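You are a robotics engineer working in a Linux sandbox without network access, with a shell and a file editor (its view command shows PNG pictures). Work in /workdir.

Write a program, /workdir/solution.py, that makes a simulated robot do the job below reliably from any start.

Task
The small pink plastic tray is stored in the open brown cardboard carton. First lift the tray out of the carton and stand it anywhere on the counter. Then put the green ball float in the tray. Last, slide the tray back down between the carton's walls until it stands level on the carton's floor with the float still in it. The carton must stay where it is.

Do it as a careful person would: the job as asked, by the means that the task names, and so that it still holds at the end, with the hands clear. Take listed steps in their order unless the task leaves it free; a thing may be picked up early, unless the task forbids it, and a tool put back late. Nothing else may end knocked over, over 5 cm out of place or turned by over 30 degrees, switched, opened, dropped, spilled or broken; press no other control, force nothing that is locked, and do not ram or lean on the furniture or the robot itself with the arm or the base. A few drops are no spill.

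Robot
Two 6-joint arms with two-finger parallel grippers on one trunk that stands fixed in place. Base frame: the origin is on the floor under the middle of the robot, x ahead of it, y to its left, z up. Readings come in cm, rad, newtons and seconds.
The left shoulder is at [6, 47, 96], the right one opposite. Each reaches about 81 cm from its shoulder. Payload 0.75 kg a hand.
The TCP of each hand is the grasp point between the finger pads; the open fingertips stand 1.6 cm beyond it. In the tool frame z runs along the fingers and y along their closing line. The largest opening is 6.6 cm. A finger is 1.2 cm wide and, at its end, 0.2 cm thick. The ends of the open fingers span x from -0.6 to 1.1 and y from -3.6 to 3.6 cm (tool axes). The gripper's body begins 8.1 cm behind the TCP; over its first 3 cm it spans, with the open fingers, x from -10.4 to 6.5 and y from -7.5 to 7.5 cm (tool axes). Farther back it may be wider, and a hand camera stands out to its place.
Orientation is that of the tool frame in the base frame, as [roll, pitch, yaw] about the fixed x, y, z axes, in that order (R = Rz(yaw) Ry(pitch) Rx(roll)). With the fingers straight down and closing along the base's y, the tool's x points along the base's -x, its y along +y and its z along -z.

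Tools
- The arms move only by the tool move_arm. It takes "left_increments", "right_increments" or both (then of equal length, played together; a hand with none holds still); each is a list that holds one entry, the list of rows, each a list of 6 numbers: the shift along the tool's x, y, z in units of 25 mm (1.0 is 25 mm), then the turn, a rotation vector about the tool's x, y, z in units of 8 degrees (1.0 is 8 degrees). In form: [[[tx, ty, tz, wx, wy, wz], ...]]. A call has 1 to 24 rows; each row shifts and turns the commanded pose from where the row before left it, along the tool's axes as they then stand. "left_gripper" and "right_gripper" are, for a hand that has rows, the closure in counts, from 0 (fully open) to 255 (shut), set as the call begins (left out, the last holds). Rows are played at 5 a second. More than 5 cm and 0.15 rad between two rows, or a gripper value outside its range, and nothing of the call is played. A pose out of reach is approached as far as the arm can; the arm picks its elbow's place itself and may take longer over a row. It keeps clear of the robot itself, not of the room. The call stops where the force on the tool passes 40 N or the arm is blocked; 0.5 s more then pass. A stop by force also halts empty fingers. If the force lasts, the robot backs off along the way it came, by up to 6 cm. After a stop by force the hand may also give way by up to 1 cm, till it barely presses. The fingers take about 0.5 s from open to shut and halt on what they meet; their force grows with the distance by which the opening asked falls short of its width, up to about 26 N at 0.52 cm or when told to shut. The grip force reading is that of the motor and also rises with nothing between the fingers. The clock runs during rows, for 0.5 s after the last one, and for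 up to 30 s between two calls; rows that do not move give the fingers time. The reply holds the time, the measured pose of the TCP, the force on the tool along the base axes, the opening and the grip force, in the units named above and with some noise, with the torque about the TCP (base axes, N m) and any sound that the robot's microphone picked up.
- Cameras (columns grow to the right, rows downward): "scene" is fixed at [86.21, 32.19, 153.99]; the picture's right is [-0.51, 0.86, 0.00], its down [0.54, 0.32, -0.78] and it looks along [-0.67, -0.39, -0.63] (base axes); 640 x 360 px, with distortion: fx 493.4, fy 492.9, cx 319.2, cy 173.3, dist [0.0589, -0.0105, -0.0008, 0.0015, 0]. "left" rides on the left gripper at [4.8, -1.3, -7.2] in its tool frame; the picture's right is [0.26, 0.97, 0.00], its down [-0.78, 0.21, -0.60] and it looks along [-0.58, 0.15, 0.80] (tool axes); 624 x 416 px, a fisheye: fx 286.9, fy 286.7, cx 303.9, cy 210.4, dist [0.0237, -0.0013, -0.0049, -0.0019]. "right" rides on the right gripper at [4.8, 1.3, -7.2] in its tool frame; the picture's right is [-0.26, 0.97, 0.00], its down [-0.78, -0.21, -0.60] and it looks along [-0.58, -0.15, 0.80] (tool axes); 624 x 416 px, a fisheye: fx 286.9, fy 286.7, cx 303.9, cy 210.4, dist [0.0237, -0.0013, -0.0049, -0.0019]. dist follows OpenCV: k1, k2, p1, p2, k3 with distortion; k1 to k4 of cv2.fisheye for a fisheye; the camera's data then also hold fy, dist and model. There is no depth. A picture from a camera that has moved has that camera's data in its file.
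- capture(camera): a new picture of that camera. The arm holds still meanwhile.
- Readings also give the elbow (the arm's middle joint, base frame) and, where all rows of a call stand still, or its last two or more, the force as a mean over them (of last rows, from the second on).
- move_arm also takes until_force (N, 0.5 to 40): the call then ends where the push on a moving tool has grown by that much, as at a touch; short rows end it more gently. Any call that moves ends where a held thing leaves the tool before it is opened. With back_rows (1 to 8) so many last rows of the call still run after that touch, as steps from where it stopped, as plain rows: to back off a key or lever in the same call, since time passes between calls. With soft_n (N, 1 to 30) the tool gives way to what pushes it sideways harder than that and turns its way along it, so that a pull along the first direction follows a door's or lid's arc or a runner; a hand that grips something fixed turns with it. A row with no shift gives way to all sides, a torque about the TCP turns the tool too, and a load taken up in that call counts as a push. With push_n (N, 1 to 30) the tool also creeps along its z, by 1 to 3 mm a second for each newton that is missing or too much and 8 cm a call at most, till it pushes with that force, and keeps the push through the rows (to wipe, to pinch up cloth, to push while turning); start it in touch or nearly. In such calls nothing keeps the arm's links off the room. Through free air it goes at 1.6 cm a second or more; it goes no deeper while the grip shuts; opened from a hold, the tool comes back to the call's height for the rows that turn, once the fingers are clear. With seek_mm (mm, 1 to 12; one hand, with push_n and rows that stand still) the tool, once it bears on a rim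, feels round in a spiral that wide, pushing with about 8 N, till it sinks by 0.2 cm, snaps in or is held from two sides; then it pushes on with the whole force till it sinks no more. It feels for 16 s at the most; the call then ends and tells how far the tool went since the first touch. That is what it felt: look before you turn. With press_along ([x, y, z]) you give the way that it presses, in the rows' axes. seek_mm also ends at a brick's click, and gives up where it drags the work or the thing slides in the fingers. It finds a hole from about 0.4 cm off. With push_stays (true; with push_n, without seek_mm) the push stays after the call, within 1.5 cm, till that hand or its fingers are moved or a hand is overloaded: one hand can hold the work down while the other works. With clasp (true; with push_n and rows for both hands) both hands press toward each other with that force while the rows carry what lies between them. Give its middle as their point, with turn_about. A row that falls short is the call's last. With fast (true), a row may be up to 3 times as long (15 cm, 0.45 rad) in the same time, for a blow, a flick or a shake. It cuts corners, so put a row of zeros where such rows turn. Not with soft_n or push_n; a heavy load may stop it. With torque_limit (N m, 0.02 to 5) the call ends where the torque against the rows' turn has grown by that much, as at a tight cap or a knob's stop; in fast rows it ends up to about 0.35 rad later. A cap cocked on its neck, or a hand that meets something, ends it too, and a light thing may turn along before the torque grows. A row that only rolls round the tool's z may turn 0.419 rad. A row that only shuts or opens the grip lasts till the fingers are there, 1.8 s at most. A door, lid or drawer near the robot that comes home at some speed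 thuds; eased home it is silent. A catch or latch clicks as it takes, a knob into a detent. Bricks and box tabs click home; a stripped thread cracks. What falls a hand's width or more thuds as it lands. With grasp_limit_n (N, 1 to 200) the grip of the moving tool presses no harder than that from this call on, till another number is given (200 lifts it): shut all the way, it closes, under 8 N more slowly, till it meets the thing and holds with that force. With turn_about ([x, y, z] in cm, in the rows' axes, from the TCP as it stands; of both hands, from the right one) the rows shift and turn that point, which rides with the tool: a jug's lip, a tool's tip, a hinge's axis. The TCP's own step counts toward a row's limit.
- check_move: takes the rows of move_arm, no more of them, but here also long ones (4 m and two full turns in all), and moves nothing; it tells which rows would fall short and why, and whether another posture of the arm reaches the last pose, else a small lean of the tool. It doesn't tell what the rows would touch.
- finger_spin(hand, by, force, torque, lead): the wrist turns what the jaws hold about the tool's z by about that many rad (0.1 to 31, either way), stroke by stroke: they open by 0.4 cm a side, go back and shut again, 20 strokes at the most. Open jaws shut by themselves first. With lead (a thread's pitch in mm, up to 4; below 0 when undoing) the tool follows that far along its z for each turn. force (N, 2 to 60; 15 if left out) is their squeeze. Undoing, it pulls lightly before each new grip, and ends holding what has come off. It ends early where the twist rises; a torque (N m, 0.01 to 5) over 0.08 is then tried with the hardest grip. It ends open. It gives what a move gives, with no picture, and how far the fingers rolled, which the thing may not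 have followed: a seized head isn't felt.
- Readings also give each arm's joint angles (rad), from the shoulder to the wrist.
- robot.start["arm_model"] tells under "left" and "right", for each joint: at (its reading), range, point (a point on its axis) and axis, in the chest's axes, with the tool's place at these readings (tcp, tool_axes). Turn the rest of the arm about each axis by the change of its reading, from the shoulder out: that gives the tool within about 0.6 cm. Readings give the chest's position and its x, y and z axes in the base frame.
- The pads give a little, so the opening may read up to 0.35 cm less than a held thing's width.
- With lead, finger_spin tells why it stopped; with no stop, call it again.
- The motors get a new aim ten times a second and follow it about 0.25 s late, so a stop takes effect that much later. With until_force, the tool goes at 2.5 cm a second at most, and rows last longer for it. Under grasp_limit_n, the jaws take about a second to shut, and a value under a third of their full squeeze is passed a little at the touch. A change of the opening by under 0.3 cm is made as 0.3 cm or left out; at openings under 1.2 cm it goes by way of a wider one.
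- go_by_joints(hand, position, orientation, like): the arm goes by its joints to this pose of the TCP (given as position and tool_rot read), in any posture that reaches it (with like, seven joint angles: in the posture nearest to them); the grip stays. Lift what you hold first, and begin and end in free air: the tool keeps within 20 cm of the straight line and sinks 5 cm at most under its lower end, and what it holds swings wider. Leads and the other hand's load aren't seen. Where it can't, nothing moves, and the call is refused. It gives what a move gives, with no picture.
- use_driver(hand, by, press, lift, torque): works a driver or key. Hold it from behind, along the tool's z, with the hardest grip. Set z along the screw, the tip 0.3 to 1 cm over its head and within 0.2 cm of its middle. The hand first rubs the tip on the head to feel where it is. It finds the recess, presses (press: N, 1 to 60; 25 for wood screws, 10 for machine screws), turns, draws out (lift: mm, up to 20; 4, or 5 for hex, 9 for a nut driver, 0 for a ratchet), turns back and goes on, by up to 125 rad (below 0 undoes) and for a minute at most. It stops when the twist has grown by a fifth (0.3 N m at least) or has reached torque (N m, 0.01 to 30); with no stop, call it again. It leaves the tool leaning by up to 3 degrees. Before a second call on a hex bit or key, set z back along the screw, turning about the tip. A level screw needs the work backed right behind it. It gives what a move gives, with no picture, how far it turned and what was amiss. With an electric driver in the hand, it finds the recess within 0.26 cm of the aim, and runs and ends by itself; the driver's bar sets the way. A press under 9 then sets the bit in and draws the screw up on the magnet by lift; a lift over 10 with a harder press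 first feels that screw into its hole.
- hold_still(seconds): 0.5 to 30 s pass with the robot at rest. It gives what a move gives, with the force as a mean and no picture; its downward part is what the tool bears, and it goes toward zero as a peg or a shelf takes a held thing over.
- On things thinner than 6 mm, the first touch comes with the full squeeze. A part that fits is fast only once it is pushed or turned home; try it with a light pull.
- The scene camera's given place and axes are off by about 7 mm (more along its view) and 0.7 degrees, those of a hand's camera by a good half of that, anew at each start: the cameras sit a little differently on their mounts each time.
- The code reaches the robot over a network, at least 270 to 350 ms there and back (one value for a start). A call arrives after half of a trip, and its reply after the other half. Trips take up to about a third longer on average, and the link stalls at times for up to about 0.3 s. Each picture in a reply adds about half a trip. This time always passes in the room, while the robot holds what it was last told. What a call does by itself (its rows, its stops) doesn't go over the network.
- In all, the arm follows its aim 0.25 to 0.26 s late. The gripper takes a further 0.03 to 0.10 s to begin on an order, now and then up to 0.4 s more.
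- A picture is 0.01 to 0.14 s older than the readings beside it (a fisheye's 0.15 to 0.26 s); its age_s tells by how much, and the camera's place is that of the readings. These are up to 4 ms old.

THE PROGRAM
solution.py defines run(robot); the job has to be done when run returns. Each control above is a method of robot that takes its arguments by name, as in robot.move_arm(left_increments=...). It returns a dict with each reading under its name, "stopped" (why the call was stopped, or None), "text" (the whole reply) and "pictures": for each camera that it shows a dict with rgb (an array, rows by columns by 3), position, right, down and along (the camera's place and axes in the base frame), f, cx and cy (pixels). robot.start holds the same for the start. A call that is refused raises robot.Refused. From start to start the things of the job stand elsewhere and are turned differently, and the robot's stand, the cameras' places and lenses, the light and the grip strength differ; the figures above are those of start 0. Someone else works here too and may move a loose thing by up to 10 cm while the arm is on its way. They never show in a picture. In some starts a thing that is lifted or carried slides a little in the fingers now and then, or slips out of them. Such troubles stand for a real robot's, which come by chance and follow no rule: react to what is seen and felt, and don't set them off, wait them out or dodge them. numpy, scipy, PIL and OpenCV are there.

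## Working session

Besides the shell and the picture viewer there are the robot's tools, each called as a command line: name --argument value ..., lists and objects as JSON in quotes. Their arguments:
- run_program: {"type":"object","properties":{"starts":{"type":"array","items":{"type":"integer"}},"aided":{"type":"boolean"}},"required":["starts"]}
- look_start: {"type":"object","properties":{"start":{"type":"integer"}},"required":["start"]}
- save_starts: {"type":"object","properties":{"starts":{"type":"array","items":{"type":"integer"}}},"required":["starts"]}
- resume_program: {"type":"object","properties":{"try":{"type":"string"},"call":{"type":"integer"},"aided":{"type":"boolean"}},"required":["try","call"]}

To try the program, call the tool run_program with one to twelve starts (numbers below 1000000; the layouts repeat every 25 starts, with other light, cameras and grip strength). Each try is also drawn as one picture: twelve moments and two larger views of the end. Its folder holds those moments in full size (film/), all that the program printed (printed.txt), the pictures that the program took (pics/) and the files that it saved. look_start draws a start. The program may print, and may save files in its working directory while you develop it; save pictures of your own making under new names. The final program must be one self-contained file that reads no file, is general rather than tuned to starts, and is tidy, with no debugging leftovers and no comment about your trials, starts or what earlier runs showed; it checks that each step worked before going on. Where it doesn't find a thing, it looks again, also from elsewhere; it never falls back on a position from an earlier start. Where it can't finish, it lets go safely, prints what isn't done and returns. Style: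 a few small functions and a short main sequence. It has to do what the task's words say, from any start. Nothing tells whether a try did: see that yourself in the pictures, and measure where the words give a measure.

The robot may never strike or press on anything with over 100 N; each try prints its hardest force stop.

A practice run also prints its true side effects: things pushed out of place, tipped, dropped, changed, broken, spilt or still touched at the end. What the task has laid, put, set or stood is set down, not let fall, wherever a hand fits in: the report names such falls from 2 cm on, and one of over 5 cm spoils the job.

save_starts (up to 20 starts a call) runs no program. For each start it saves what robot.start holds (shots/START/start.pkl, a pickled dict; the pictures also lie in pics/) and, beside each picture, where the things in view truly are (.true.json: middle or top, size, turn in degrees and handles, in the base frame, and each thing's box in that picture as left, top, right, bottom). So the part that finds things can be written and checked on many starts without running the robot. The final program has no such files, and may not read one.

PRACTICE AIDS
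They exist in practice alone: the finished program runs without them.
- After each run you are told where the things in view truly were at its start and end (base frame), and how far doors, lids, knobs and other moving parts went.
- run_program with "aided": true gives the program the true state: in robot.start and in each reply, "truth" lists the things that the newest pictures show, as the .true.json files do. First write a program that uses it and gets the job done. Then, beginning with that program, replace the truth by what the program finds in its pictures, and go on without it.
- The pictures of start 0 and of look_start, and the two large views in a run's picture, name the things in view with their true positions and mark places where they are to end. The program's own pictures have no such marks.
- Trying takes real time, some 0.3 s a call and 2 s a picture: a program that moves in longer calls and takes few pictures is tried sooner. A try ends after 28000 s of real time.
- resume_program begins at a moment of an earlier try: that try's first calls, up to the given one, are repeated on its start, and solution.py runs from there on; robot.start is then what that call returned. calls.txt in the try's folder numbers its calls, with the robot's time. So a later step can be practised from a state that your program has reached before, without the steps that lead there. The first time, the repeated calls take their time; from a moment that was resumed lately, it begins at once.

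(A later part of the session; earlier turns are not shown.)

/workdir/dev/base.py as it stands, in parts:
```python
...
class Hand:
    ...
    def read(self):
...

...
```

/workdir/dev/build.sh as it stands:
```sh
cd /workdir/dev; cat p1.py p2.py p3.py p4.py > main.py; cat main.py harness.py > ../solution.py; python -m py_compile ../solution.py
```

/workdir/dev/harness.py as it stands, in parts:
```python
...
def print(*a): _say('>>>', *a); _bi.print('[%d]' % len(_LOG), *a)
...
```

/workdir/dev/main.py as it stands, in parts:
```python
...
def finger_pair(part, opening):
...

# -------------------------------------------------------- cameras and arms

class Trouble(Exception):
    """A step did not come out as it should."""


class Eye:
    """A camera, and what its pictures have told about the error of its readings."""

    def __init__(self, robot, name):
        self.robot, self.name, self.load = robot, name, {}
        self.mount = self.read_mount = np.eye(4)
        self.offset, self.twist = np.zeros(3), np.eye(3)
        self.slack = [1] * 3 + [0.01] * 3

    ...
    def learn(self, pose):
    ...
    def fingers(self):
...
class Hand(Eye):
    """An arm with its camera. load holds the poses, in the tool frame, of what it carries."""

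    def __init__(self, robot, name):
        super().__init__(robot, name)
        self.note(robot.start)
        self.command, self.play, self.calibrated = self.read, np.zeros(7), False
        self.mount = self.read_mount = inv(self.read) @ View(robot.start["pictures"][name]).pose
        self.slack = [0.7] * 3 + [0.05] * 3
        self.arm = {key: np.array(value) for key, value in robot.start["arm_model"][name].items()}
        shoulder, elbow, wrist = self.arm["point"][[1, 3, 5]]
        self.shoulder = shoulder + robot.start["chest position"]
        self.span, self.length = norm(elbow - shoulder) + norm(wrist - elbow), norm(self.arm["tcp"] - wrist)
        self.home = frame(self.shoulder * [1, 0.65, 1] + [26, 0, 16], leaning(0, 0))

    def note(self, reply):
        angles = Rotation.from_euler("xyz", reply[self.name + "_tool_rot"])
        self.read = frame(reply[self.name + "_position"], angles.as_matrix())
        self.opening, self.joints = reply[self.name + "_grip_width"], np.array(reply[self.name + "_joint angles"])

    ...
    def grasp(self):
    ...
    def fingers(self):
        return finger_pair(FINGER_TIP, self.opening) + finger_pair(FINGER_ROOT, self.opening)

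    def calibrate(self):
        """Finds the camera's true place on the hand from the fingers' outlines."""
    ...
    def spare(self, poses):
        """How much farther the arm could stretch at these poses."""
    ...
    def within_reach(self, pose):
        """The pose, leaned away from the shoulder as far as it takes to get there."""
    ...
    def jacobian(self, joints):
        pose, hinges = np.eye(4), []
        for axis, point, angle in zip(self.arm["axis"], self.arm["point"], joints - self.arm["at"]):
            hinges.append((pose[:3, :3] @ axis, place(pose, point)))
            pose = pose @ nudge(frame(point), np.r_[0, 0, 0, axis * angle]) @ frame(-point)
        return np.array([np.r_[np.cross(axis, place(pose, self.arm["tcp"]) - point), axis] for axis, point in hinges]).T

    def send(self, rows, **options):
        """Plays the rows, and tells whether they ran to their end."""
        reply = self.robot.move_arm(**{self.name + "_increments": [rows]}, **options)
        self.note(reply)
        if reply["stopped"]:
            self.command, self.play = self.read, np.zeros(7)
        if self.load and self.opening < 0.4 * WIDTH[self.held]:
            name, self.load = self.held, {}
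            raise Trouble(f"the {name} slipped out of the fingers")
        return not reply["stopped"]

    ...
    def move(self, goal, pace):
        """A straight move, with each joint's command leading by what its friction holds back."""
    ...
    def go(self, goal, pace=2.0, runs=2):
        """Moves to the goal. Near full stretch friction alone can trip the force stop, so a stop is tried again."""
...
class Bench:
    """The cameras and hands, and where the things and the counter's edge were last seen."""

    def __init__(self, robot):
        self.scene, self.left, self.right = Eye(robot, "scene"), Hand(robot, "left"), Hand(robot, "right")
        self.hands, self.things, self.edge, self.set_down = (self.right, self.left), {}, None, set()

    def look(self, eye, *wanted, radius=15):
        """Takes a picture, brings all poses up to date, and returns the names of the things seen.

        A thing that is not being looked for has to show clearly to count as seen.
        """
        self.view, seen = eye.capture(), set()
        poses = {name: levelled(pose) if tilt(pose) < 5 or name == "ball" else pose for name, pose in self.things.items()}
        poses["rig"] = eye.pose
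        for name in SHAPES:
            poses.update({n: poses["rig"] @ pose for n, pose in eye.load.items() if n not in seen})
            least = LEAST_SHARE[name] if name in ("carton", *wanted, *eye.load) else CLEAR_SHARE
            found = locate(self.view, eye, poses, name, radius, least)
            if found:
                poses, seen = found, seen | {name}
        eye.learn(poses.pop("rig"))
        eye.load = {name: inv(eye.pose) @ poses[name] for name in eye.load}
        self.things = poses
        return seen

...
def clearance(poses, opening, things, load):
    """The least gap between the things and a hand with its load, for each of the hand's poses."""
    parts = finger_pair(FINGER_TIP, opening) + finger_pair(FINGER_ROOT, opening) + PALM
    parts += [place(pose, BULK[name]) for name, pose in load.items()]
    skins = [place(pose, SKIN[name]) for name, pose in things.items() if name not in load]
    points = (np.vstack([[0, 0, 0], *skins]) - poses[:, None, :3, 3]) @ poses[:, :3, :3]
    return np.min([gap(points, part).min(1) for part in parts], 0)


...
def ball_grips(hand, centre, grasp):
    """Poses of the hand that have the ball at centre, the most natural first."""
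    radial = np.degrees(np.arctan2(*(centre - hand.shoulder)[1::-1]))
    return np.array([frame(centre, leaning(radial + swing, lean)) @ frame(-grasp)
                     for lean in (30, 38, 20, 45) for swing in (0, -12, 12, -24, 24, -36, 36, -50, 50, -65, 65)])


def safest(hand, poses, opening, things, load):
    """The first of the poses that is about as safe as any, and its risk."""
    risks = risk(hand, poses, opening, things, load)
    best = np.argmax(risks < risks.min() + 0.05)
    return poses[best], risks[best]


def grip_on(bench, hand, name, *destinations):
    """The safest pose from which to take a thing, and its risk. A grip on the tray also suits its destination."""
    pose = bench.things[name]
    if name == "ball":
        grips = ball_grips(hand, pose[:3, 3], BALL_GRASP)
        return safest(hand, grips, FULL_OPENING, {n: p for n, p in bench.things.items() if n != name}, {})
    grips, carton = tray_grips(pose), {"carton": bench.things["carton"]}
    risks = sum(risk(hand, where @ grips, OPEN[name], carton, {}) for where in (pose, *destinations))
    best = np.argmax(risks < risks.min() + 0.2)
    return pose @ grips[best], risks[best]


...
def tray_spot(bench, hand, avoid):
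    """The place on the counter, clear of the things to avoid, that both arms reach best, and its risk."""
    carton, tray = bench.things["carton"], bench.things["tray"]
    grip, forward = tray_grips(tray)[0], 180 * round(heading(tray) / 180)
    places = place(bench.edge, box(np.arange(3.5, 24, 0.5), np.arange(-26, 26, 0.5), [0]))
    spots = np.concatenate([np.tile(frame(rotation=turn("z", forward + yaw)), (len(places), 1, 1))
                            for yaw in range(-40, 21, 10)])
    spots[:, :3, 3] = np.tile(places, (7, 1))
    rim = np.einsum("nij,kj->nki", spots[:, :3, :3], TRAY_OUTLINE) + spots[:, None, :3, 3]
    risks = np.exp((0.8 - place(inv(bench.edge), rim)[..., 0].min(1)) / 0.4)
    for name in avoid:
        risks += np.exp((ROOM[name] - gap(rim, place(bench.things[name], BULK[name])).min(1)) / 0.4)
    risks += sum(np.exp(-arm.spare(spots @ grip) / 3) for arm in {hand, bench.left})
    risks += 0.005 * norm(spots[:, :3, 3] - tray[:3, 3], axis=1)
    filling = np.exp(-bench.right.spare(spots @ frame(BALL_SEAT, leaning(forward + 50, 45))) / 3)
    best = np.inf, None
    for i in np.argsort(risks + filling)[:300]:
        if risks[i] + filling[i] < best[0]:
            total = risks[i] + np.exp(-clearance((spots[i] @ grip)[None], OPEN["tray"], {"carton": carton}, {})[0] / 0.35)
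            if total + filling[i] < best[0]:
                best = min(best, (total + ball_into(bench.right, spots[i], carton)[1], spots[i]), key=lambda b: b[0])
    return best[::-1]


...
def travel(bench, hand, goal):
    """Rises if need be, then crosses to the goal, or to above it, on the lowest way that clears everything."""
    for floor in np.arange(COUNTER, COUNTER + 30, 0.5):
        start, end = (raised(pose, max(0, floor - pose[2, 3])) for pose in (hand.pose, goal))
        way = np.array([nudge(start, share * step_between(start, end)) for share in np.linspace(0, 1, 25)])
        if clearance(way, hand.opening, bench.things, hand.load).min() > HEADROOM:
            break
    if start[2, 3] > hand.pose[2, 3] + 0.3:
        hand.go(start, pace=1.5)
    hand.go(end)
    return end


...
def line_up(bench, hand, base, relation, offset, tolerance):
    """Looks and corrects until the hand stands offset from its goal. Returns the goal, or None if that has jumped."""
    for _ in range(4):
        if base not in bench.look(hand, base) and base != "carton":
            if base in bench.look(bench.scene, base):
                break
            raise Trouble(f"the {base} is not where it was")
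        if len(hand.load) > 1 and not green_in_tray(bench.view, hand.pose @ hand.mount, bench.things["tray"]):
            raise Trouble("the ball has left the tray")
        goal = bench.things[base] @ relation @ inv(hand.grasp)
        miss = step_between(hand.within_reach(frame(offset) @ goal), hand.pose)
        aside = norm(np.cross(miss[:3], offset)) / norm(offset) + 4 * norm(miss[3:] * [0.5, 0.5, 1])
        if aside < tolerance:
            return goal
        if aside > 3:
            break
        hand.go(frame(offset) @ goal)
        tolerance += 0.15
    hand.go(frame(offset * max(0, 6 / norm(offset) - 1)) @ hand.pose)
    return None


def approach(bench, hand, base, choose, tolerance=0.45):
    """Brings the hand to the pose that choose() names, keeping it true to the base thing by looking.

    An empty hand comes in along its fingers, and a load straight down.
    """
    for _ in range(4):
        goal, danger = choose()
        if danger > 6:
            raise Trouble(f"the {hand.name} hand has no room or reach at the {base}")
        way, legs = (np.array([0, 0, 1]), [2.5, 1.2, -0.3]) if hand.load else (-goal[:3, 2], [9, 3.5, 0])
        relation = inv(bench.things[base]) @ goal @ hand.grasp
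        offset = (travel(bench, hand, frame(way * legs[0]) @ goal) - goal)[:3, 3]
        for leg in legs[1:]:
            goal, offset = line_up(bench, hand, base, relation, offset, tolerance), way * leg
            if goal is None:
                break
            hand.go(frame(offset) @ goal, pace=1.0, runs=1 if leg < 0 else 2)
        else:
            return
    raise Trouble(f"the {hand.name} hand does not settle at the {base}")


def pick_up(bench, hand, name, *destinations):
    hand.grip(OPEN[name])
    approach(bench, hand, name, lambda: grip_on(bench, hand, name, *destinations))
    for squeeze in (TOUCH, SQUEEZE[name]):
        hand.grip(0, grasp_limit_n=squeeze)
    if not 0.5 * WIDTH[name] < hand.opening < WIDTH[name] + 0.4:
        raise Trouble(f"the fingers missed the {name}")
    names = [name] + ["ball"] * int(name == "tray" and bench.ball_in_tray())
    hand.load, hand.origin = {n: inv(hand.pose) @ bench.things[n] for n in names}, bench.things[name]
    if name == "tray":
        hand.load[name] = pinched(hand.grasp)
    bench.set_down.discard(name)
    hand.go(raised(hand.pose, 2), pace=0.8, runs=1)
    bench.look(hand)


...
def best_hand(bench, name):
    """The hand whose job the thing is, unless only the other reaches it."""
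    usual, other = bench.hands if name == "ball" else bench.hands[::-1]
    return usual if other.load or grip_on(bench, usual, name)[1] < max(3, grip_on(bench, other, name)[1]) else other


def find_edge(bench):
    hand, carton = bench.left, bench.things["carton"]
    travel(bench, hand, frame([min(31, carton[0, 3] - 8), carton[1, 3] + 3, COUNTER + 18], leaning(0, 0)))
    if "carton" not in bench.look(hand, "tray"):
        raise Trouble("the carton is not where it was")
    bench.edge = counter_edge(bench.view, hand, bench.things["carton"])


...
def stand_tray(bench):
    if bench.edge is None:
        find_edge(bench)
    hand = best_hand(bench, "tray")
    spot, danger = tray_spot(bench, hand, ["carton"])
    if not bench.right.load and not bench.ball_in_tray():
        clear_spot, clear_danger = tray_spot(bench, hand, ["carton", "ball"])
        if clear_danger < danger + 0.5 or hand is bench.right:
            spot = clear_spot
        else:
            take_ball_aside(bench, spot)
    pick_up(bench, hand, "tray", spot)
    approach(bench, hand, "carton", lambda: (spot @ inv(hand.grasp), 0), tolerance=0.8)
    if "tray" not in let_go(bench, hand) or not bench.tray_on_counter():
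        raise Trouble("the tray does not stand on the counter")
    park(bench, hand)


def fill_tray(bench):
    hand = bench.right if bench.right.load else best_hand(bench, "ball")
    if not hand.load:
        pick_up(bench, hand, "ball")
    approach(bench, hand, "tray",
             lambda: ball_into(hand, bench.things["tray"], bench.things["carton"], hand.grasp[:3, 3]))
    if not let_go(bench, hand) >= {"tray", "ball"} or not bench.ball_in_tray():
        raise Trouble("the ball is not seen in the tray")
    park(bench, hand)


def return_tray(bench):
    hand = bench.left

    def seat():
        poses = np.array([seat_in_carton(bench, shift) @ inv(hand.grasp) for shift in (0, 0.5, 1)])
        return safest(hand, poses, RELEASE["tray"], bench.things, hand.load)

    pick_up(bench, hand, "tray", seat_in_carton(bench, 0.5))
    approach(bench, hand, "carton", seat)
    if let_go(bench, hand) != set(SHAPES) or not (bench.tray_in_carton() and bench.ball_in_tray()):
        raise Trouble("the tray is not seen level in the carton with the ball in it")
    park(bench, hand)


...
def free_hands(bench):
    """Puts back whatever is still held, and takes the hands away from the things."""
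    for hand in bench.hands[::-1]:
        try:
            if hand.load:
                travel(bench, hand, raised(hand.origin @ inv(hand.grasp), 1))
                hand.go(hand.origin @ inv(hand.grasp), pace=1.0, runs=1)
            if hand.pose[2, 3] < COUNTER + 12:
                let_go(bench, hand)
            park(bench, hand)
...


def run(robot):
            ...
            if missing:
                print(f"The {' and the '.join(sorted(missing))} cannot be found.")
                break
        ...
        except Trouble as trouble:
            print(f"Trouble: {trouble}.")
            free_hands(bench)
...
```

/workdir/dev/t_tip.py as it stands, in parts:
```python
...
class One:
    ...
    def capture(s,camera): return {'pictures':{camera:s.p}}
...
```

```bash
cd /workdir/dev && mkdir -p bak && cp p1.py p2.py p3.py p4.py bak/ && cat > p1.py <<'E'
"""Lift the tray out of the carton, put the ball float in it, and put it back.

Lengths are in cm. A pose is a 4 x 4 matrix in the base frame. The left hand
carries the tray by its divider and the right hand carries the ball. The joint
readings miss the true hand by degrees, so every picture of a hand camera is
used to fit the hand and the things together, by their outlines.
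"""
import functools
import itertools

import cv2
import numpy as np
from numpy.linalg import inv, norm
from scipy.ndimage import gaussian_filter, gaussian_filter1d, map_coordinates
from scipy.spatial import ConvexHull
from scipy.spatial.transform import Rotation


# ---------------------------------------------------------------- geometry

def frame(position=(0, 0, 0), rotation=np.eye(3)):
    pose = np.eye(4)
    pose[:3, :3], pose[:3, 3] = rotation, position
    return pose


def turn(axes, degrees):
    return Rotation.from_euler(axes, degrees, degrees=True).as_matrix()


def rotvec(rotation):
    return Rotation.from_matrix(rotation).as_rotvec()


def place(pose, points):
    return np.asarray(points) @ pose[:3, :3].T + pose[:3, 3]


def nudge(pose, step):
    """The pose shifted by step[:3] and turned about its origin by step[3:]."""
    return frame(pose[:3, 3] + step[:3], cv2.Rodrigues(np.array(step[3:], float))[0] @ pose[:3, :3])


def step_between(a, b):
    return np.r_[b[:3, 3] - a[:3, 3], rotvec(b[:3, :3] @ a[:3, :3].T)]


def raised(pose, height):
    return frame([0, 0, height]) @ pose


def heading(pose):
    return np.degrees(np.arctan2(pose[1, 0], pose[0, 0]))


def tilt(pose):
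    return np.degrees(np.arccos(pose[2, 2].clip(-1, 1)))


def levelled(pose):
    return frame(pose[:3, 3], turn("z", heading(pose)))


def leaning(azimuth, lean):
    """Fingers down, leaning toward the azimuth, and closing level across it."""
    return turn("yz", [180 - lean, azimuth])


def box(xs, ys, zs):
    return np.array(list(itertools.product(xs, ys, zs)), float)


def walls(x, y, height, thickness):
    return [part for s in (-1, 1) for part in (box([s * (x - thickness), s * x], [-y, y], [0, height]),
                                               box([-x, x], [s * (y - thickness), s * y], [0, height]))]


def ring(x, y, z, step):
    """Points round a level rectangle."""
    xs, ys = (np.linspace(-half, half, round(2 * half / step) + 1) for half in (x, y))
    return np.vstack([box(xs, [-y, y], [z]), box([-x, x], ys, [z])])


def gap(points, part):
    """About how far the points lie outside a convex part."""
    planes, flat = np.unique(ConvexHull(part).equations.round(4), axis=0), points.reshape(-1, 3)
    distances = (flat @ plane[:3] + plane[3] for plane in planes)
    return functools.reduce(np.maximum, distances).reshape(points.shape[:-1])


HALF_TURN = frame(rotation=turn("z", 180))


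# ------------------------------------------------------------------ shapes
# Each shape is a list of convex parts. The tray's and the carton's origin is
# the middle of the underside, with y along the length.

COUNTER = 92.0
CARTON_HEIGHT, CARTON_FLOOR = 5.5, 0.4
TRAY_RIM, TRAY_FLOOR = 2.75, 0.4
DIVIDER_Y, DIVIDER_TOP = 4.33, 3.6
BALL_RADIUS, BALL_OUTLINE = 2.1, 2.18

TRAY_CORNER = [(2.43 + 0.6 * np.cos(a), 5.93 + 0.6 * np.sin(a)) for a in np.radians([0, 30, 60, 90])]
SPHERE = np.vstack([turn("yz", [a, b])[:, 2] for a in range(3, 180, 6) for b in range(a, a + 360, 12)])
SHAPES = {
    "carton": [box([-5.75, 5.75], [-8, 8], [0, CARTON_HEIGHT])],
    "tray": [np.vstack([box([inset - x, x - inset], [inset - y, y - inset], [z])
                        for x, y in TRAY_CORNER for z, inset in ((0, 0.2), (TRAY_RIM, 0))]),
             box([-2.8, 2.8], [DIVIDER_Y - 0.2, DIVIDER_Y + 0.2], [1, DIVIDER_TOP])],
    "ball": [BALL_OUTLINE * SPHERE],
}

# What hides other things from a camera, and where it is too dark to see an edge.
WALLS = {
    "carton": walls(5.75, 8, CARTON_HEIGHT, 0.3),
    "tray": walls(3, 6.5, TRAY_RIM, 0.2) + SHAPES["tray"][1:] + [box([-2.8, 2.8], [-6.3, 6.3], [0, 0.2])],
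    "ball": [1.05 * BALL_RADIUS * SPHERE[::11]],
}
CARTON_SHADE = box([-5, 5], [-7.5, 7.5], [0, 2.4])

# For keeping clear: each thing as one convex bulk, and as points on its walls.
BULK = {"carton": SHAPES["carton"][0], "tray": box([-3, 3], [-6.5, 6.5], [0, TRAY_RIM]), "ball": WALLS["ball"][0]}
SKIN = {
    "carton": np.vstack([ring(5.6, 7.85, z, 0.5) for z in (2, 4, CARTON_HEIGHT)]),
    "tray": np.vstack([ring(2.85, 6.35, TRAY_RIM, 0.3), box(np.arange(-2.8, 2.9, 0.4), [DIVIDER_Y], [DIVIDER_TOP])]),
    "ball": BULK["ball"],
}

# The hand, in the tool frame.
FULL_OPENING, PAD_X, TIP_Z = 6.6, 0.29, 1.57
FINGER_TIP = np.vstack([box([-0.2, 0.77], [0, 0.25], [TIP_Z]),
                        [[1.86, 2.46, -3.7], [2.0, 0.5, -3.7], [-2.09, 0.52, -3.7], [-1.5, 2.4, -3.7]]])
FINGER_ROOT = np.vstack([box([-2.5, x], [0.3, 2.5], [z])
                         for x, z in ((1.9, -3.2), (2.65, -4.4), (3.1, -5.3), (3.1, -7))])
PALM = [box([-3.5, 3.5], [-7.5, 7.5], [-8.1, -14]), box([-3.5, 6.5], [-3.5, 3.5], [-6.8, -14])]

# Where the tray is pinched and the ball is seated, in the tray's frame, and the ball's place in the hand.
PINCH = np.array([0, DIVIDER_Y, 1.9])
BALL_SEAT = np.array([0, -0.4, TRAY_FLOOR + BALL_RADIUS])
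BALL_GRASP = np.array([0.1, 0, 0.1])


def finger_parts(opening):
    """Both finger tips, then both finger roots."""
    return [(part + [0, opening / 2, 0]) * [1, side, 1] for part in (FINGER_TIP, FINGER_ROOT) for side in (-1, 1)]


def is_tipped(tray):
    """Whether the tray is propped up on something instead of standing on the counter or the carton's floor."""
    return tray[2, 3] > COUNTER + 1.5


def pinched(grasp):
    """The tray's pose in the tool frame, put right so that its divider lies flat between the pads."""
    divider = grasp @ frame(PINCH)
    step = np.r_[0, -divider[1, 3], 0, np.cross(divider[:3, 1], [0, divider[1, 1], 0])]
    return nudge(divider, step) @ frame(-PINCH)


# ------------------------------------------------------------------ seeing

# How far a pose may be off, along and about its own axes.
SLACK = {"carton": [3, 3, 0, 0, 0, 0.3], "tray": [1.5, 1.5, 0.3, 0.03, 0.03, 0.3], "ball": [1.5, 1.5, 0.3, 0, 0, 0]}
HELD_SLACK = {"tray": [0.6, 0.03, 0.6, 0.004, 0.01, 0.004], "ball": [0.6, 0.6, 0.6, 0, 0, 0]}
TIPPED_SLACK = [1.5, 1.5, 1, 0.15, 0.1, 0.2]

# How a thing may rest: its pitch, its roll and the height of its lowest point over the counter.
LEVEL = {"carton": [(0, 0, 0)], "tray": [(0, 0, CARTON_FLOOR / 2)]}
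TIPPED = [(30, 0, 0), (-30, 0, 0), (0, 40, 0), (0, -40, 0), (0, 0, CARTON_HEIGHT)]

# How much of an outline has to match, and how many pixels to search in each round of a fit.
FEWEST_POINTS = {"carton": 16, "tray": 16, "ball": 10}
LEAST_SHARE, CLEAR_SHARE = {"carton": 0.55, "tray": 0.42, "ball": 0.55}, 0.78
NEAR, FAR = (10, 6, 3, 3), (36, 24, 14, 8, 4, 3, 3)
EDGE_CONTRAST = 0.02


class View:
    """A picture, its lens, and how strongly each pixel has each thing's colour."""

    def __init__(self, picture):
        self.lens = picture
        axes = np.column_stack([picture[k] for k in ("right", "down", "along")])
        self.pose = frame(picture["position"], Rotation.from_matrix(axes).as_matrix())
        rgb = picture["rgb"].astype(np.float32)
        top = rgb.max(2)
        grey = rgb[(top > 70) & (top < 250) & (rgb.min(2) > 0.72 * top)]
        self.rgb = rgb / np.median(grey / grey.mean(1, keepdims=True), 0) if len(grey) else rgb
        r, g, b = self.rgb.transpose(2, 0, 1)
        pink, green = ((r + b) / 2 - g).clip(0), (g - np.maximum(r, b)).clip(0)
        brown = 60 * np.log((np.minimum(r, 1.3 * g) + 20) / (b + 20)).clip(0)
        dark = -40 * np.log(self.rgb.mean(2) + 60)
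        self.colour = {"tray": pink, "ball": g - (r + b) / 2, "carton": brown, "fingers": dark}
        self.patches = {"tray": pink > 0.15 * (top + 20), "ball": green > 0.25 * (top + 20)}
        self.patches["carton"] = self.patches["tray"] | (brown > 12)

    def project(self, camera, points):
        p, k = place(inv(camera), points), self.lens["dist"]
        if self.lens["model"] == "fisheye":
            off_axis = norm(p[:, :2], axis=1, keepdims=True) + 1e-9
            angle = np.arctan2(off_axis, p[:, 2:]).clip(0, 1.5)
            xy = p[:, :2] / off_axis * angle * np.polyval([*k[::-1], 1], angle ** 2)
        else:
            xy = (p[:, :2] / p[:, 2:].clip(1)).clip(-1.5, 1.5)
            r2 = (xy ** 2).sum(1, keepdims=True)
            xy = xy * (np.polyval([k[4], k[1], k[0], 1], r2) + 2 * (xy @ k[[3, 2]])[:, None]) + r2 * k[[3, 2]]
        return xy * [self.lens["f"], self.lens["fy"]] + [self.lens["cx"], self.lens["cy"]]

    def covers(self, pixels):
        inside = ((pixels > 3) & (pixels < np.array(self.rgb.shape[1::-1]) - 4)).all(1)
        if self.lens["model"] == "fisheye":
            inside &= norm(pixels - [self.lens["cx"], self.lens["cy"]], axis=1) < 1.04 * self.lens["f"]
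        return inside


def sample(image, pixels):
    return map_coordinates(image, [pixels[..., 1], pixels[..., 0]], order=1, mode="nearest")


def hidden(origin, points, part, margin, depth=1.0):
    """Which sight lines from the origin meet the convex part, up to depth times their length."""
    planes = ConvexHull(part).equations
    start, slope = planes[:, :3] @ origin + planes[:, 3] - margin, (points - origin) @ planes[:, :3].T
    t = -start / np.where(abs(slope) < 1e-9, 1e-9, slope)
    return np.where(slope < 0, t, 0).max(1, initial=0) < np.where(slope >= 0, t, depth).min(1, initial=depth)


def outline(origin, part, per_radian):
    """Points along a convex part's outline as seen from the origin, with tangents and outward normals."""
    corners = np.vstack([origin, part])
    hull = ConvexHull(corners)
    found = [np.empty((0, 9))]
    for facet, plane in zip(hull.simplices, hull.equations):
        if 0 in facet:
            a, b = corners[facet[facet > 0]]
            angle = norm((a - origin) / norm(a - origin) - (b - origin) / norm(b - origin))
            count = int(np.ceil(per_radian * angle))
            found += [np.r_[a + (b - a) * (i + 0.5) / count, b - a, plane[:3]] for i in range(count)]
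    return np.hsplit(np.vstack(found), 3)


def visible_outline(view, camera, parts, blockers):
    """The outline points of a shape that nothing hides, their pixels, and the outward normals there."""
    origin, found = camera[:3, 3], []
    for part in parts:
        points, tangents, normals = outline(origin, part, view.lens["f"] / 3)
        keep = view.covers(view.project(camera, points))
        for other in parts:
            if other is not part:
                keep &= ~hidden(origin, points, other, 0.03, depth=9)
        for blocker in blockers:
            keep &= ~hidden(origin, points, blocker, 0.15)
        found.append(np.hstack([points, tangents, normals])[keep])
    points, tangents, normals = np.hsplit(np.vstack(found), 3)
    pixels = view.project(camera, points)
    across = (view.project(camera, points + 1e-3 * tangents) - pixels) @ [[0, 1], [-1, 0]]
    across *= (across * (view.project(camera, points + 1e-2 * normals) - pixels)).sum(1, keepdims=True)
    return points, pixels, across / (norm(across, axis=1, keepdims=True) + 1e-30)


def find_edges(colour, pixels, across, reach):
    """Where the colour ends along the normal through each pixel, and whether it ends clearly."""
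    steps = np.arange(-reach - 2, reach + 2.1, 0.5)
    profile = sample(colour, pixels[:, None] + steps[:, None] * across[:, None])
    fall = -2 * gaussian_filter1d(profile, 2, order=1, mode="nearest")
    best = fall[:, 4:-4].argmax(1) + 4
    before, peak, after = (fall[np.arange(len(best)), best + i] for i in (-1, 0, 1))
    shift = steps[best] + 0.25 * np.clip((after - before) / (2 * peak - before - after + 1e-9), -1, 1)
    return pixels + shift[:, None] * across, peak > 2.5


def robust_step(misses, x, usable, reach):
    """A least-squares step that discounts stray edges and keeps x near zero."""
    miss, step = misses(x), np.zeros(len(x))
    slope = np.array([misses(x + 1e-3 * e) - miss for e in np.eye(len(x))]).T / 1e-3
    for scale in reach * np.array([1, 0.5, 0.25, 0.25]):
        weighted = slope.T * usable / (1 + ((miss + slope @ step) / scale) ** 2) ** 2 / max(1, reach / 5) ** 2
        step = -np.linalg.solve(weighted @ slope + np.eye(len(x)), weighted @ miss + x)
    return step


def fit(view, mount, poses, slack, name, parts, blockers, reaches):
    """Moves the poses until a shape's outline lies on the picture's edges.

    poses["rig"] carries the camera at mount. slack tells which poses may move and how far, and blockers(poses)
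    what can hide the shape. Returns the poses, and how many outline points match and should be in sight.
    """
    spread = np.concatenate(list(slack.values()))

    def posed(x):
        steps = (x * spread).reshape(-1, 6)
        return {**poses, **{key: poses[key] @ nudge(np.eye(4), step) for key, step in zip(slack, steps)}}

    def misses(x):
        now = posed(x)
        return ((view.project(now["rig"] @ mount, place(now[name], points)) - edges) * across).sum(1)

    x = np.zeros(len(spread))
    for reach in reaches:
        now = posed(x)
        shape = [place(now[name], part) for part in parts]
        points, pixels, across = visible_outline(view, now["rig"] @ mount, shape, blockers(now))
        edges, usable = find_edges(view.colour[name], pixels, across, reach)
        points = place(inv(now[name]), points)
        x += robust_step(misses, x, usable, reach)
    return posed(x), int((usable & (abs(misses(x)) < 1.5)).sum()), len(points)
E
cat > p2.py <<'E'


def colour_patches(view, camera, name):
    """Where on the counter the patches of a thing's colour and rough size lie."""
    xs, ys = np.arange(15, 90, 0.4), np.arange(-70, 70, 0.4)
    grid = box(xs, ys, [COUNTER + BALL_RADIUS])
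    pixels = view.project(camera, grid)
    mask = (view.covers(pixels) & sample(view.patches[name], pixels)).reshape(len(xs), len(ys)).astype(np.uint8)
    count, labels = cv2.connectedComponents(cv2.morphologyEx(mask, cv2.MORPH_CLOSE, np.ones((3, 3))))
    footprint = np.ptp(SHAPES[name][0], axis=0)[:2].prod() / 0.4 ** 2
    patches = [grid[labels.ravel() == i] for i in range(1, count)]
    return [(p.min(0) + p.max(0)) / 2 for p in patches if 0.15 * footprint < len(p) < 4 * footprint]


def divider_ridge(view, camera, tray):
    """How clearly a bright ridge runs where this pose has the divider's top."""
    lines = box(np.linspace(-2, 2, 15), DIVIDER_Y + np.arange(-0.8, 0.81, 0.1), [DIVIDER_TOP])
    pixels = view.project(camera, place(tray, lines))
    profile = np.median(np.log(sample(view.rgb[..., 0], pixels) + 20).reshape(15, -1), axis=0)
    return (profile[5:-5] - np.maximum(profile[:-10], profile[10:])).max() * view.covers(pixels).all()


def right_way_round(view, camera, tray, last):
    """Of the tray's two ways round, that in which the divider shows; in doubt, the way it last was."""
    def evidence(pose):
        return divider_ridge(view, camera, pose) + 0.25 * (last is not None and pose[:3, 1] @ last[:3, 1] > 0)

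    return max(tray, tray @ HALF_TURN, key=evidence)


def green_in_tray(view, camera, tray):
    """Whether some of the ball shows in the tray, however much of it the fingers hide."""
    pixels = view.project(camera, place(tray, box(np.arange(-2, 2.1, 0.5), np.arange(-6, 4, 0.5), [TRAY_RIM])))
    return sample(view.patches["ball"], pixels).sum() >= 3


def resting_poses(name, origin, middle, rests):
    """Ways in which a thing may rest on the line of sight from origin through middle."""
    for (pitch, roll, height), yaw in itertools.product(rests, range(-60, 91, 30)):
        rotation = turn("xyz", [pitch, roll, yaw])
        corners = SHAPES[name][0] @ rotation.T
        centre = corners.mean(0)
        drop = origin[2] - (COUNTER + height + centre[2] - corners[:, 2].min())
        yield frame(origin + (middle - origin) * drop / (origin[2] - middle[2]) - centre, rotation)


def resting_ball(origin, middle, poses):
    """The ball's pose on a line of sight: in the tray if the line leads there, else on the counter."""
    if "tray" in poses:
        near, far = place(inv(poses["tray"]), [origin, middle])
        seat = near + (far - near) * (near[2] - BALL_SEAT[2]) / (near[2] - far[2])
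        if (abs(seat[:2]) < [2.5, 6]).all():
            return frame(place(poses["tray"], seat))
    return frame(middle)


def slack_for(eye, name, guess, known):
    """Which poses a fit may move. The carton stays put, so its outline serves to correct the camera's pose."""
    if name == "carton":
        return {"rig": eye.slack} if known else {"rig": eye.slack, name: SLACK[name]}
    if name in eye.load:
        return {name: HELD_SLACK[name]}
    return {name: TIPPED_SLACK if name == "tray" and is_tipped(guess) else SLACK[name]}


def try_pose(view, eye, poses, name, guess, reaches):
    """Fits a thing from a guess. Returns the share of its outline that matches, and all poses."""
    def blockers(now):
        parts = [place(now["rig"], finger) for finger in eye.fingers()]
        parts += [place(now[other], wall) for other in now.keys() - {name, "rig"} for wall in WALLS[other]]
        return parts + ([place(now["carton"], CARTON_SHADE)] if name == "tray" and "carton" in now else [])

    slack = slack_for(eye, name, guess, known=guess is poses.get(name))
    found, matched, expected = fit(view, eye.mount, {**poses, name: guess}, slack, name, SHAPES[name],
                                   blockers, reaches)
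    if name == "tray" and name not in eye.load:
        found[name] = right_way_round(view, found["rig"] @ eye.mount, found[name], poses.get(name))
    return matched / expected if matched >= FEWEST_POINTS[name] else 0, found


def search(view, eye, poses, name, middle):
    """Fits a thing afresh at a patch of its colour. Such a fit has to match better, and counts for less."""
    def best(guesses, trust):
        share, found = max((try_pose(view, eye, poses, name, guess, FAR) for guess in guesses), key=lambda f: f[0])
        return trust * share * (share > 0.65), found

    origin = (poses["rig"] @ eye.mount)[:3, 3]
    if name == "ball":
        return [best([resting_ball(origin, middle, poses)], 0.85)]
    fits = [best(resting_poses(name, origin, middle, LEVEL[name]), 0.85)]
    if name == "tray" and name not in poses and fits[0][0] < 0.78:
        fits.append(best(resting_poses(name, origin, middle, TIPPED), 0.78))
    return fits


def locate(view, eye, poses, name, radius, least):
    """The poses with a thing fitted where it was, or else within radius of there; None if it isn't seen."""
    fits = []
    for reaches in (NEAR, FAR) if name in poses else ():
        fits.append(try_pose(view, eye, poses, name, poses[name], reaches))
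        if fits[-1][0] > 0.85:
            return fits[-1][1]
    for middle in colour_patches(view, poses["rig"] @ eye.mount, name) if name not in eye.load else ():
        if name not in poses or norm(middle - poses[name][:3, 3]) < radius:
            fits += search(view, eye, poses, name, middle)
    share, found = max(fits, key=lambda f: f[0], default=(0, None))
    return found if share > least else None


def counter_edge(view, hand, carton):
    """The first long line on the robot's side of the carton, as a frame whose x points onto the counter."""
    camera, depths, grey = hand.pose @ hand.mount, np.arange(-2, -24, -0.2), np.log(view.rgb.mean(2) + 20)
    blockers = [place(hand.pose, part) for part in hand.fingers()] + [place(carton, 1.15 * BULK["carton"])]

    def contrast(line):
        points = place(line, box(depths, np.arange(-25, 25, 0.5), [0]))
        pixels = view.project(camera, points)
        change = abs(gaussian_filter(sample(grey, pixels).reshape(len(depths), -1), (1, 2), order=(1, 0)))
        change[~view.covers(pixels).reshape(change.shape)] = 1
        clear = ~np.any([hidden(camera[:3, 3], points, part, 0.2) for part in blockers], 0).reshape(change.shape)
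        return np.array([np.sort(row[keep])[keep.sum() // 3] if keep.sum() > 30 else 0
                         for row, keep in zip(change, clear)])

    lines = [frame(carton[:3, 3], turn("z", angle)) for angle in range(-10, 11)]
    contrasts = np.array([np.append(contrast(line)[:-1], 1) for line in lines])
    first = np.argmax(contrasts.max(0) > 1.4 * EDGE_CONTRAST)
    best = contrasts[:, first:first + 12].max(1).argmax()
    return lines[best] @ frame([depths[np.argmax(contrasts[best] > EDGE_CONTRAST)], 0, 0])
E
python - <<'E'
s=open('p3.py').read()
s=s.replace('''# -------------------------------------------------------- cameras and arms

class Trouble''','''# -------------------------------------------------------- cameras and arms

# For gripping: the width between the pads, the openings before and after, and the first and the full squeeze in N.
WIDTH = {"tray": 0.3, "ball": 4.1}
OPEN = {"tray": 1.4, "ball": FULL_OPENING}
RELEASE = {"tray": 1.3, "ball": 4.9}
SQUEEZES = (7, 14)

# How far each joint trails its command for friction.
JOINT_PLAY = np.radians([0.15, 1.05, 0, 0.5, 0.3, 0.3, 0.3])


class Trouble''')
s=s.replace("return finger_pair(FINGER_TIP, self.opening) + finger_pair(FINGER_ROOT, self.opening)","return finger_parts(self.opening)")
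s=s.replace('''        return np.array([np.r_[np.cross(axis, place(pose, self.arm["tcp"]) - point), axis] for axis, point in hinges]).T''','''        tcp = place(pose, self.arm["tcp"])
        return np.array([np.r_[np.cross(axis, tcp - point), axis] for axis, point in hinges]).T''')
s=s.replace('''        reply = self.robot.move_arm(**{self.name + "_increments": [rows]}, **options)
''','''        try:
            reply = self.robot.move_arm(**{self.name + "_increments": [rows]}, **options)
        except self.robot.Refused as refusal:
            raise Trouble(f"a move of the {self.name} hand was refused") from refusal
''')
s=s.replace('''        self.opening, self.joints = reply[self.name + "_grip_width"], np.array(reply[self.name + "_joint angles"])''','''        self.opening = reply[self.name + "_grip_width"]
        self.joints = np.array(reply[self.name + "_joint angles"])''')
s=s.replace('''    """An arm with its camera. load holds the poses, in the tool frame, of what it carries."""''','''    """An arm with its camera. load has the poses, in the tool frame, of what it carries; origin where that stood."""''')
s=s.replace('''        self.command, self.play, self.calibrated = self.read, np.zeros(7), False''','''        self.command, self.play, self.calibrated, self.origin = self.read, np.zeros(7), False, None''')
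s=s.replace('''        self.mount = self.read_mount = np.eye(4)
        self.offset''','''        self.read = self.mount = self.read_mount = np.eye(4)
        self.offset''')
open('p3.py','w').write(s)
E
cat > p4.py <<'E'


class Bench:
    """The cameras and hands, and where the things and the counter's edge were last seen."""

    def __init__(self, robot):
        self.scene, self.left, self.right = Eye(robot, "scene"), Hand(robot, "left"), Hand(robot, "right")
        self.hands, self.things, self.edge, self.view = (self.right, self.left), {}, None, None
        self.set_down = set()

    def look(self, eye, *wanted, radius=15):
        """Takes a picture, brings all poses up to date, and returns the names of the things seen.

        A thing that is not being looked for has to show clearly to count as seen.
        """
        self.view, seen = eye.capture(), set()
        poses = {name: levelled(p) if tilt(p) < 5 or name == "ball" else p for name, p in self.things.items()}
        poses["rig"] = eye.pose
        for name in SHAPES:
            poses.update({n: poses["rig"] @ pose for n, pose in eye.load.items() if n not in seen})
            least = LEAST_SHARE[name] if name in ("carton", *wanted, *eye.load) else CLEAR_SHARE
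            found = locate(self.view, eye, poses, name, radius, least)
            if found:
                poses, seen = found, seen | {name}
        eye.learn(poses.pop("rig"))
        eye.load = {name: inv(eye.pose) @ poses[name] for name in eye.load}
        self.things = poses
        return seen

    def ball_in_tray(self):
        if not {"tray", "ball"} <= self.things.keys():
            return False
        x, y, z = (inv(self.things["tray"]) @ self.things["ball"])[:3, 3]
        return abs(x) < 2 and -6 < y < DIVIDER_Y - 1 and z < BALL_SEAT[2] + 0.9

    def tray_in_carton(self):
        pose = inv(self.things["carton"]) @ self.things["tray"]
        return (abs(pose[:3, 3] - [0, 0, CARTON_FLOOR]) < [3, 2, 0.8]).all() and tilt(pose) < 5

    def tray_on_counter(self):
        pose = inv(self.things["carton"]) @ self.things["tray"]
        return (abs(pose[:2, 3]) > [8, 10]).any() and pose[2, 3] < 1.5 and tilt(pose) < 8


# ---------------------------------------------------------------- planning
# A risk is near 0 with room and reach to spare, 1 at the limit, and grows fast beyond it.

# The room to leave round the tray on the counter, and under a travelling hand.
ROOM = {"edge": 0.8, "carton": 1.0, "ball": 2.2}
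HEADROOM = 1.4


def clearance(poses, opening, things, load):
    """The least gap between the things and a hand with its load, for each of the hand's poses."""
    parts = finger_parts(opening) + PALM + [place(pose, BULK[name]) for name, pose in load.items()]
    skins = [place(pose, SKIN[name]) for name, pose in things.items() if name not in load]
    points = (np.vstack([[0, 0, 0], *skins]) - poses[:, None, :3, 3]) @ poses[:, :3, :3]
    return np.min([gap(points, part).min(1) for part in parts], 0)


def reach_risk(hand, poses):
    return np.exp(-hand.spare(poses) / 3)


def touch_risk(poses, opening, things, load):
    over_counter = (poses[:, 2, :3] @ np.vstack(PALM).T).min(1) + poses[:, 2, 3] - COUNTER
    return np.exp(-np.minimum(over_counter, clearance(poses, opening, things, load)) / 0.35)


def risk(hand, poses, opening, things, load):
    return reach_risk(hand, poses) + touch_risk(poses, opening, things, load)


def safest(poses, risks, tolerance=0.05):
    """The first of the poses that is about as safe as any, and its risk."""
    best = np.argmax(risks < risks.min() + tolerance)
    return poses[best], risks[best]


def tray_grips(tray):
    """Ways to pinch the divider, in the tray's frame, the most natural first."""
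    divider = frame(PINCH, turn("z", 180 * round(heading(tray) / 180)))
    return np.array([divider @ frame([shift, 0, 0], leaning(0, lean)) @ frame([-PAD_X, 0, -TIP_Z])
                     for lean in (30, 22, 38, 10) for shift in (0, 0.7, 1.4)])


def ball_grips(hand, centre, grasp):
    """Poses of the hand that have the ball at centre, the most natural first."""
    radial = np.degrees(np.arctan2(*(centre - hand.shoulder)[1::-1]))
    return np.array([frame(centre, leaning(radial + swing, lean)) @ frame(-grasp)
                     for lean in (30, 38, 20, 45) for swing in (0, -12, 12, -24, 24, -36, 36, -50, 50, -65, 65)])


def grip_on(bench, hand, name, *destinations):
    """The safest pose from which to take a thing, and its risk. A grip on the tray also suits its destination."""
    pose = bench.things[name]
    if name == "ball":
        grips, others = ball_grips(hand, pose[:3, 3], BALL_GRASP), {n: bench.things[n] for n in ("carton", "tray")}
        return safest(grips, risk(hand, grips, OPEN[name], others, {}))
    grips, carton = tray_grips(pose), {"carton": bench.things["carton"]}
    risks = sum(risk(hand, where @ grips, OPEN[name], carton, {}) for where in (pose, *destinations))
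    return safest(pose @ grips, risks, tolerance=0.2)


def ball_into(hand, tray, carton, grasp=BALL_GRASP):
    """The safest pose from which to let go of the ball in the tray, and its risk."""
    grips = ball_grips(hand, place(tray, BALL_SEAT), grasp)
    return safest(grips, risk(hand, grips, RELEASE["ball"], {"tray": tray, "carton": carton}, {}))


def seat_in_carton(bench, shift):
    """The tray's pose on the carton's floor, shifted away from the robot."""
    carton = bench.things["carton"]
    if abs(heading(inv(carton) @ bench.things["tray"])) > 90:
        carton = carton @ HALF_TURN
    return frame([shift, 0, 0]) @ carton @ frame([0, -0.25, CARTON_FLOOR])


def tray_into(bench, hand):
    """The safest pose from which to let go of the tray in the carton, and its risk."""
    poses = np.array([seat_in_carton(bench, shift) @ inv(hand.grasp) for shift in (0, 0.5, 1)])
    return safest(poses, risk(hand, poses, RELEASE["tray"], bench.things, hand.load))


def free_spots(bench, forward, avoid):
    """Poses for the tray on the counter, and the risk of each from the edge and the things to avoid."""
    places, yaws = place(bench.edge, box(np.arange(3.5, 24, 0.5), np.arange(-26, 26, 0.5), [0])), range(-40, 21, 10)
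    spots = np.repeat([frame(rotation=turn("z", forward + yaw)) for yaw in yaws], len(places), axis=0)
    spots[:, :3, 3] = np.tile(places, (len(yaws), 1))
    rim = np.einsum("nij,kj->nki", spots[:, :3, :3], ring(3, 6.5, 2, 1.5)) + spots[:, None, :3, 3]
    gaps = {name: gap(rim, place(bench.things[name], BULK[name])) for name in avoid}
    gaps["edge"] = place(inv(bench.edge), rim)[..., 0]
    return spots, sum(np.exp((ROOM[name] - gaps[name].min(1)) / 0.4) for name in gaps)


def tray_spot(bench, hand, avoid):
    """The free place on the counter that both arms reach best, and its risk."""
    carton, tray = bench.things["carton"], bench.things["tray"]
    grip, forward = tray_grips(tray)[0], 180 * round(heading(tray) / 180)
    spots, risks = free_spots(bench, forward, avoid)
    risks += sum(reach_risk(arm, spots @ grip) for arm in {hand, bench.left})
    risks += 0.005 * norm(spots[:, :3, 3] - tray[:3, 3], axis=1)
    bounds = risks + reach_risk(bench.right, spots @ frame(BALL_SEAT, leaning(forward + 50, 45)))
    best, least = spots[bounds.argmin()], np.inf
    for i in np.argsort(bounds)[:300]:
        touch = touch_risk((spots[i] @ grip)[None], OPEN["tray"], {"carton": carton}, {})[0]
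        if bounds[i] + touch < least:
            total = risks[i] + touch + ball_into(bench.right, spots[i], carton)[1]
            if total < least:
                best, least = spots[i], total
    return best, least


def best_hand(bench, name):
    """The hand whose job the thing is, unless only the other reaches it."""
    usual, other = bench.hands if name == "ball" else bench.hands[::-1]
    if other.load or grip_on(bench, usual, name)[1] < max(3, grip_on(bench, other, name)[1]):
        return usual
    return other


# ------------------------------------------------------------------- moves

def travel(bench, hand, goal):
    """Rises if need be, then crosses to the goal, or to above it, on the lowest way that clears everything."""
    for floor in np.arange(COUNTER, COUNTER + 30, 0.5):
        start, end = (raised(pose, max(0, floor - pose[2, 3])) for pose in (hand.pose, goal))
        way = np.array([nudge(start, share * step_between(start, end)) for share in np.linspace(0, 1, 25)])
        if clearance(way, hand.opening, bench.things, hand.load).min() > HEADROOM:
            break
    if start[2, 3] > hand.pose[2, 3] + 0.3:
        hand.go(start, pace=1.5)
    hand.go(end)
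    return end


def park(bench, hand):
    travel(bench, hand, hand.home)
    if not hand.calibrated:
        hand.calibrate()


def overhead(x, y):
    """A pose of a hand from which its camera looks down on a place."""
    return frame([x - 8, y, COUNTER + 18], leaning(0, 0))


def survey(bench):
    """Looks from one place after another, and returns the names of the things that were not found."""
    before = {name: bench.things.pop(name) for name in ("tray", "ball") if name in bench.things}
    missing = set(SHAPES) - bench.look(bench.scene, *SHAPES, radius=np.inf)
    for hand in bench.hands:
        park(bench, hand)
    if missing:
        missing -= bench.look(bench.scene, *SHAPES, radius=np.inf)
    if "tray" not in missing and is_tipped(bench.things["tray"]):  # This takes a look from near by.
        before["tray"] = bench.things.pop("tray")
        missing.add("tray")
    places = [pose[:2, 3] for name, pose in {**before, **bench.things}.items() if name in missing | {"carton"}]
    for x, y in places + list(itertools.product((45, 60), (-10, 10, -30, 30, -50, 50))):
        hand = bench.right if y < 0 else bench.left
        if missing and hand.spare(overhead(x, y)) > -12:
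            travel(bench, hand, overhead(x, y))
            missing -= bench.look(hand, *missing, radius=np.inf)
            park(bench, hand)
    return missing


def line_up(bench, hand, base, relation, offset, tolerance):
    """Looks and corrects until the hand stands offset from its goal. Returns the goal, or None if that has moved."""
    for _ in range(4):
        if base not in bench.look(hand, base) and base != "carton":
            if base in bench.look(bench.scene, base):
                break
            raise Trouble(f"the {base} is not where it was")
        if len(hand.load) > 1 and not green_in_tray(bench.view, hand.pose @ hand.mount, bench.things["tray"]):
            raise Trouble("the ball has left the tray")
        goal = bench.things[base] @ relation @ inv(hand.grasp)
        miss = step_between(hand.within_reach(frame(offset) @ goal), hand.pose)
        aside = norm(np.cross(miss[:3], offset)) / norm(offset) + 4 * norm(miss[3:] * [0.5, 0.5, 1])
        if aside < tolerance:
            return goal
        if aside > 3:
            break
        hand.go(frame(offset) @ goal)
        tolerance += 0.15
    hand.go(frame(offset * max(0, 6 / norm(offset) - 1)) @ hand.pose)
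    return None


def approach(bench, hand, base, choose, tolerance=0.45):
    """Brings the hand to the pose that choose() names, keeping it true to the base thing by looking.

    An empty hand comes in along its fingers, and a load straight down.
    """
    for _ in range(4):
        goal, danger = choose()
        if danger > 6:
            raise Trouble(f"the {hand.name} hand has no room or reach at the {base}")
        way, legs = (np.array([0, 0, 1]), [2.5, 1.2, -0.3]) if hand.load else (-goal[:3, 2], [9, 3.5, 0])
        relation = inv(bench.things[base]) @ goal @ hand.grasp
        offset = (travel(bench, hand, frame(way * legs[0]) @ goal) - goal)[:3, 3]
        for leg in legs[1:]:
            goal, offset = line_up(bench, hand, base, relation, offset, tolerance), way * leg
            if goal is None:
                break
            hand.go(frame(offset) @ goal, pace=1.0, runs=1 if leg < 0 else 2)
        else:
            return
    raise Trouble(f"the {hand.name} hand does not settle at the {base}")


def pick_up(bench, hand, name, *destinations):
    """Grips a thing gently, lifts it a little, and looks at how it sits in the fingers."""
    hand.grip(OPEN[name])
    approach(bench, hand, name, lambda: grip_on(bench, hand, name, *destinations))
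    for squeeze in SQUEEZES:
        hand.grip(0, grasp_limit_n=squeeze)
    if not 0.5 * WIDTH[name] < hand.opening < WIDTH[name] + 0.4:
        raise Trouble(f"the fingers missed the {name}")
    names = ["tray", "ball"] if name == "tray" and bench.ball_in_tray() else [name]
    hand.load, hand.origin = {n: inv(hand.pose) @ bench.things[n] for n in names}, bench.things[name]
    if name == "tray":
        hand.load[name] = pinched(hand.grasp)
    bench.set_down.discard(name)
    hand.go(raised(hand.pose, 2), pace=0.8, runs=1)
    bench.look(hand)


def let_go(bench, hand):
    """Opens, draws back and up, and returns the names of the things that are seen from there."""
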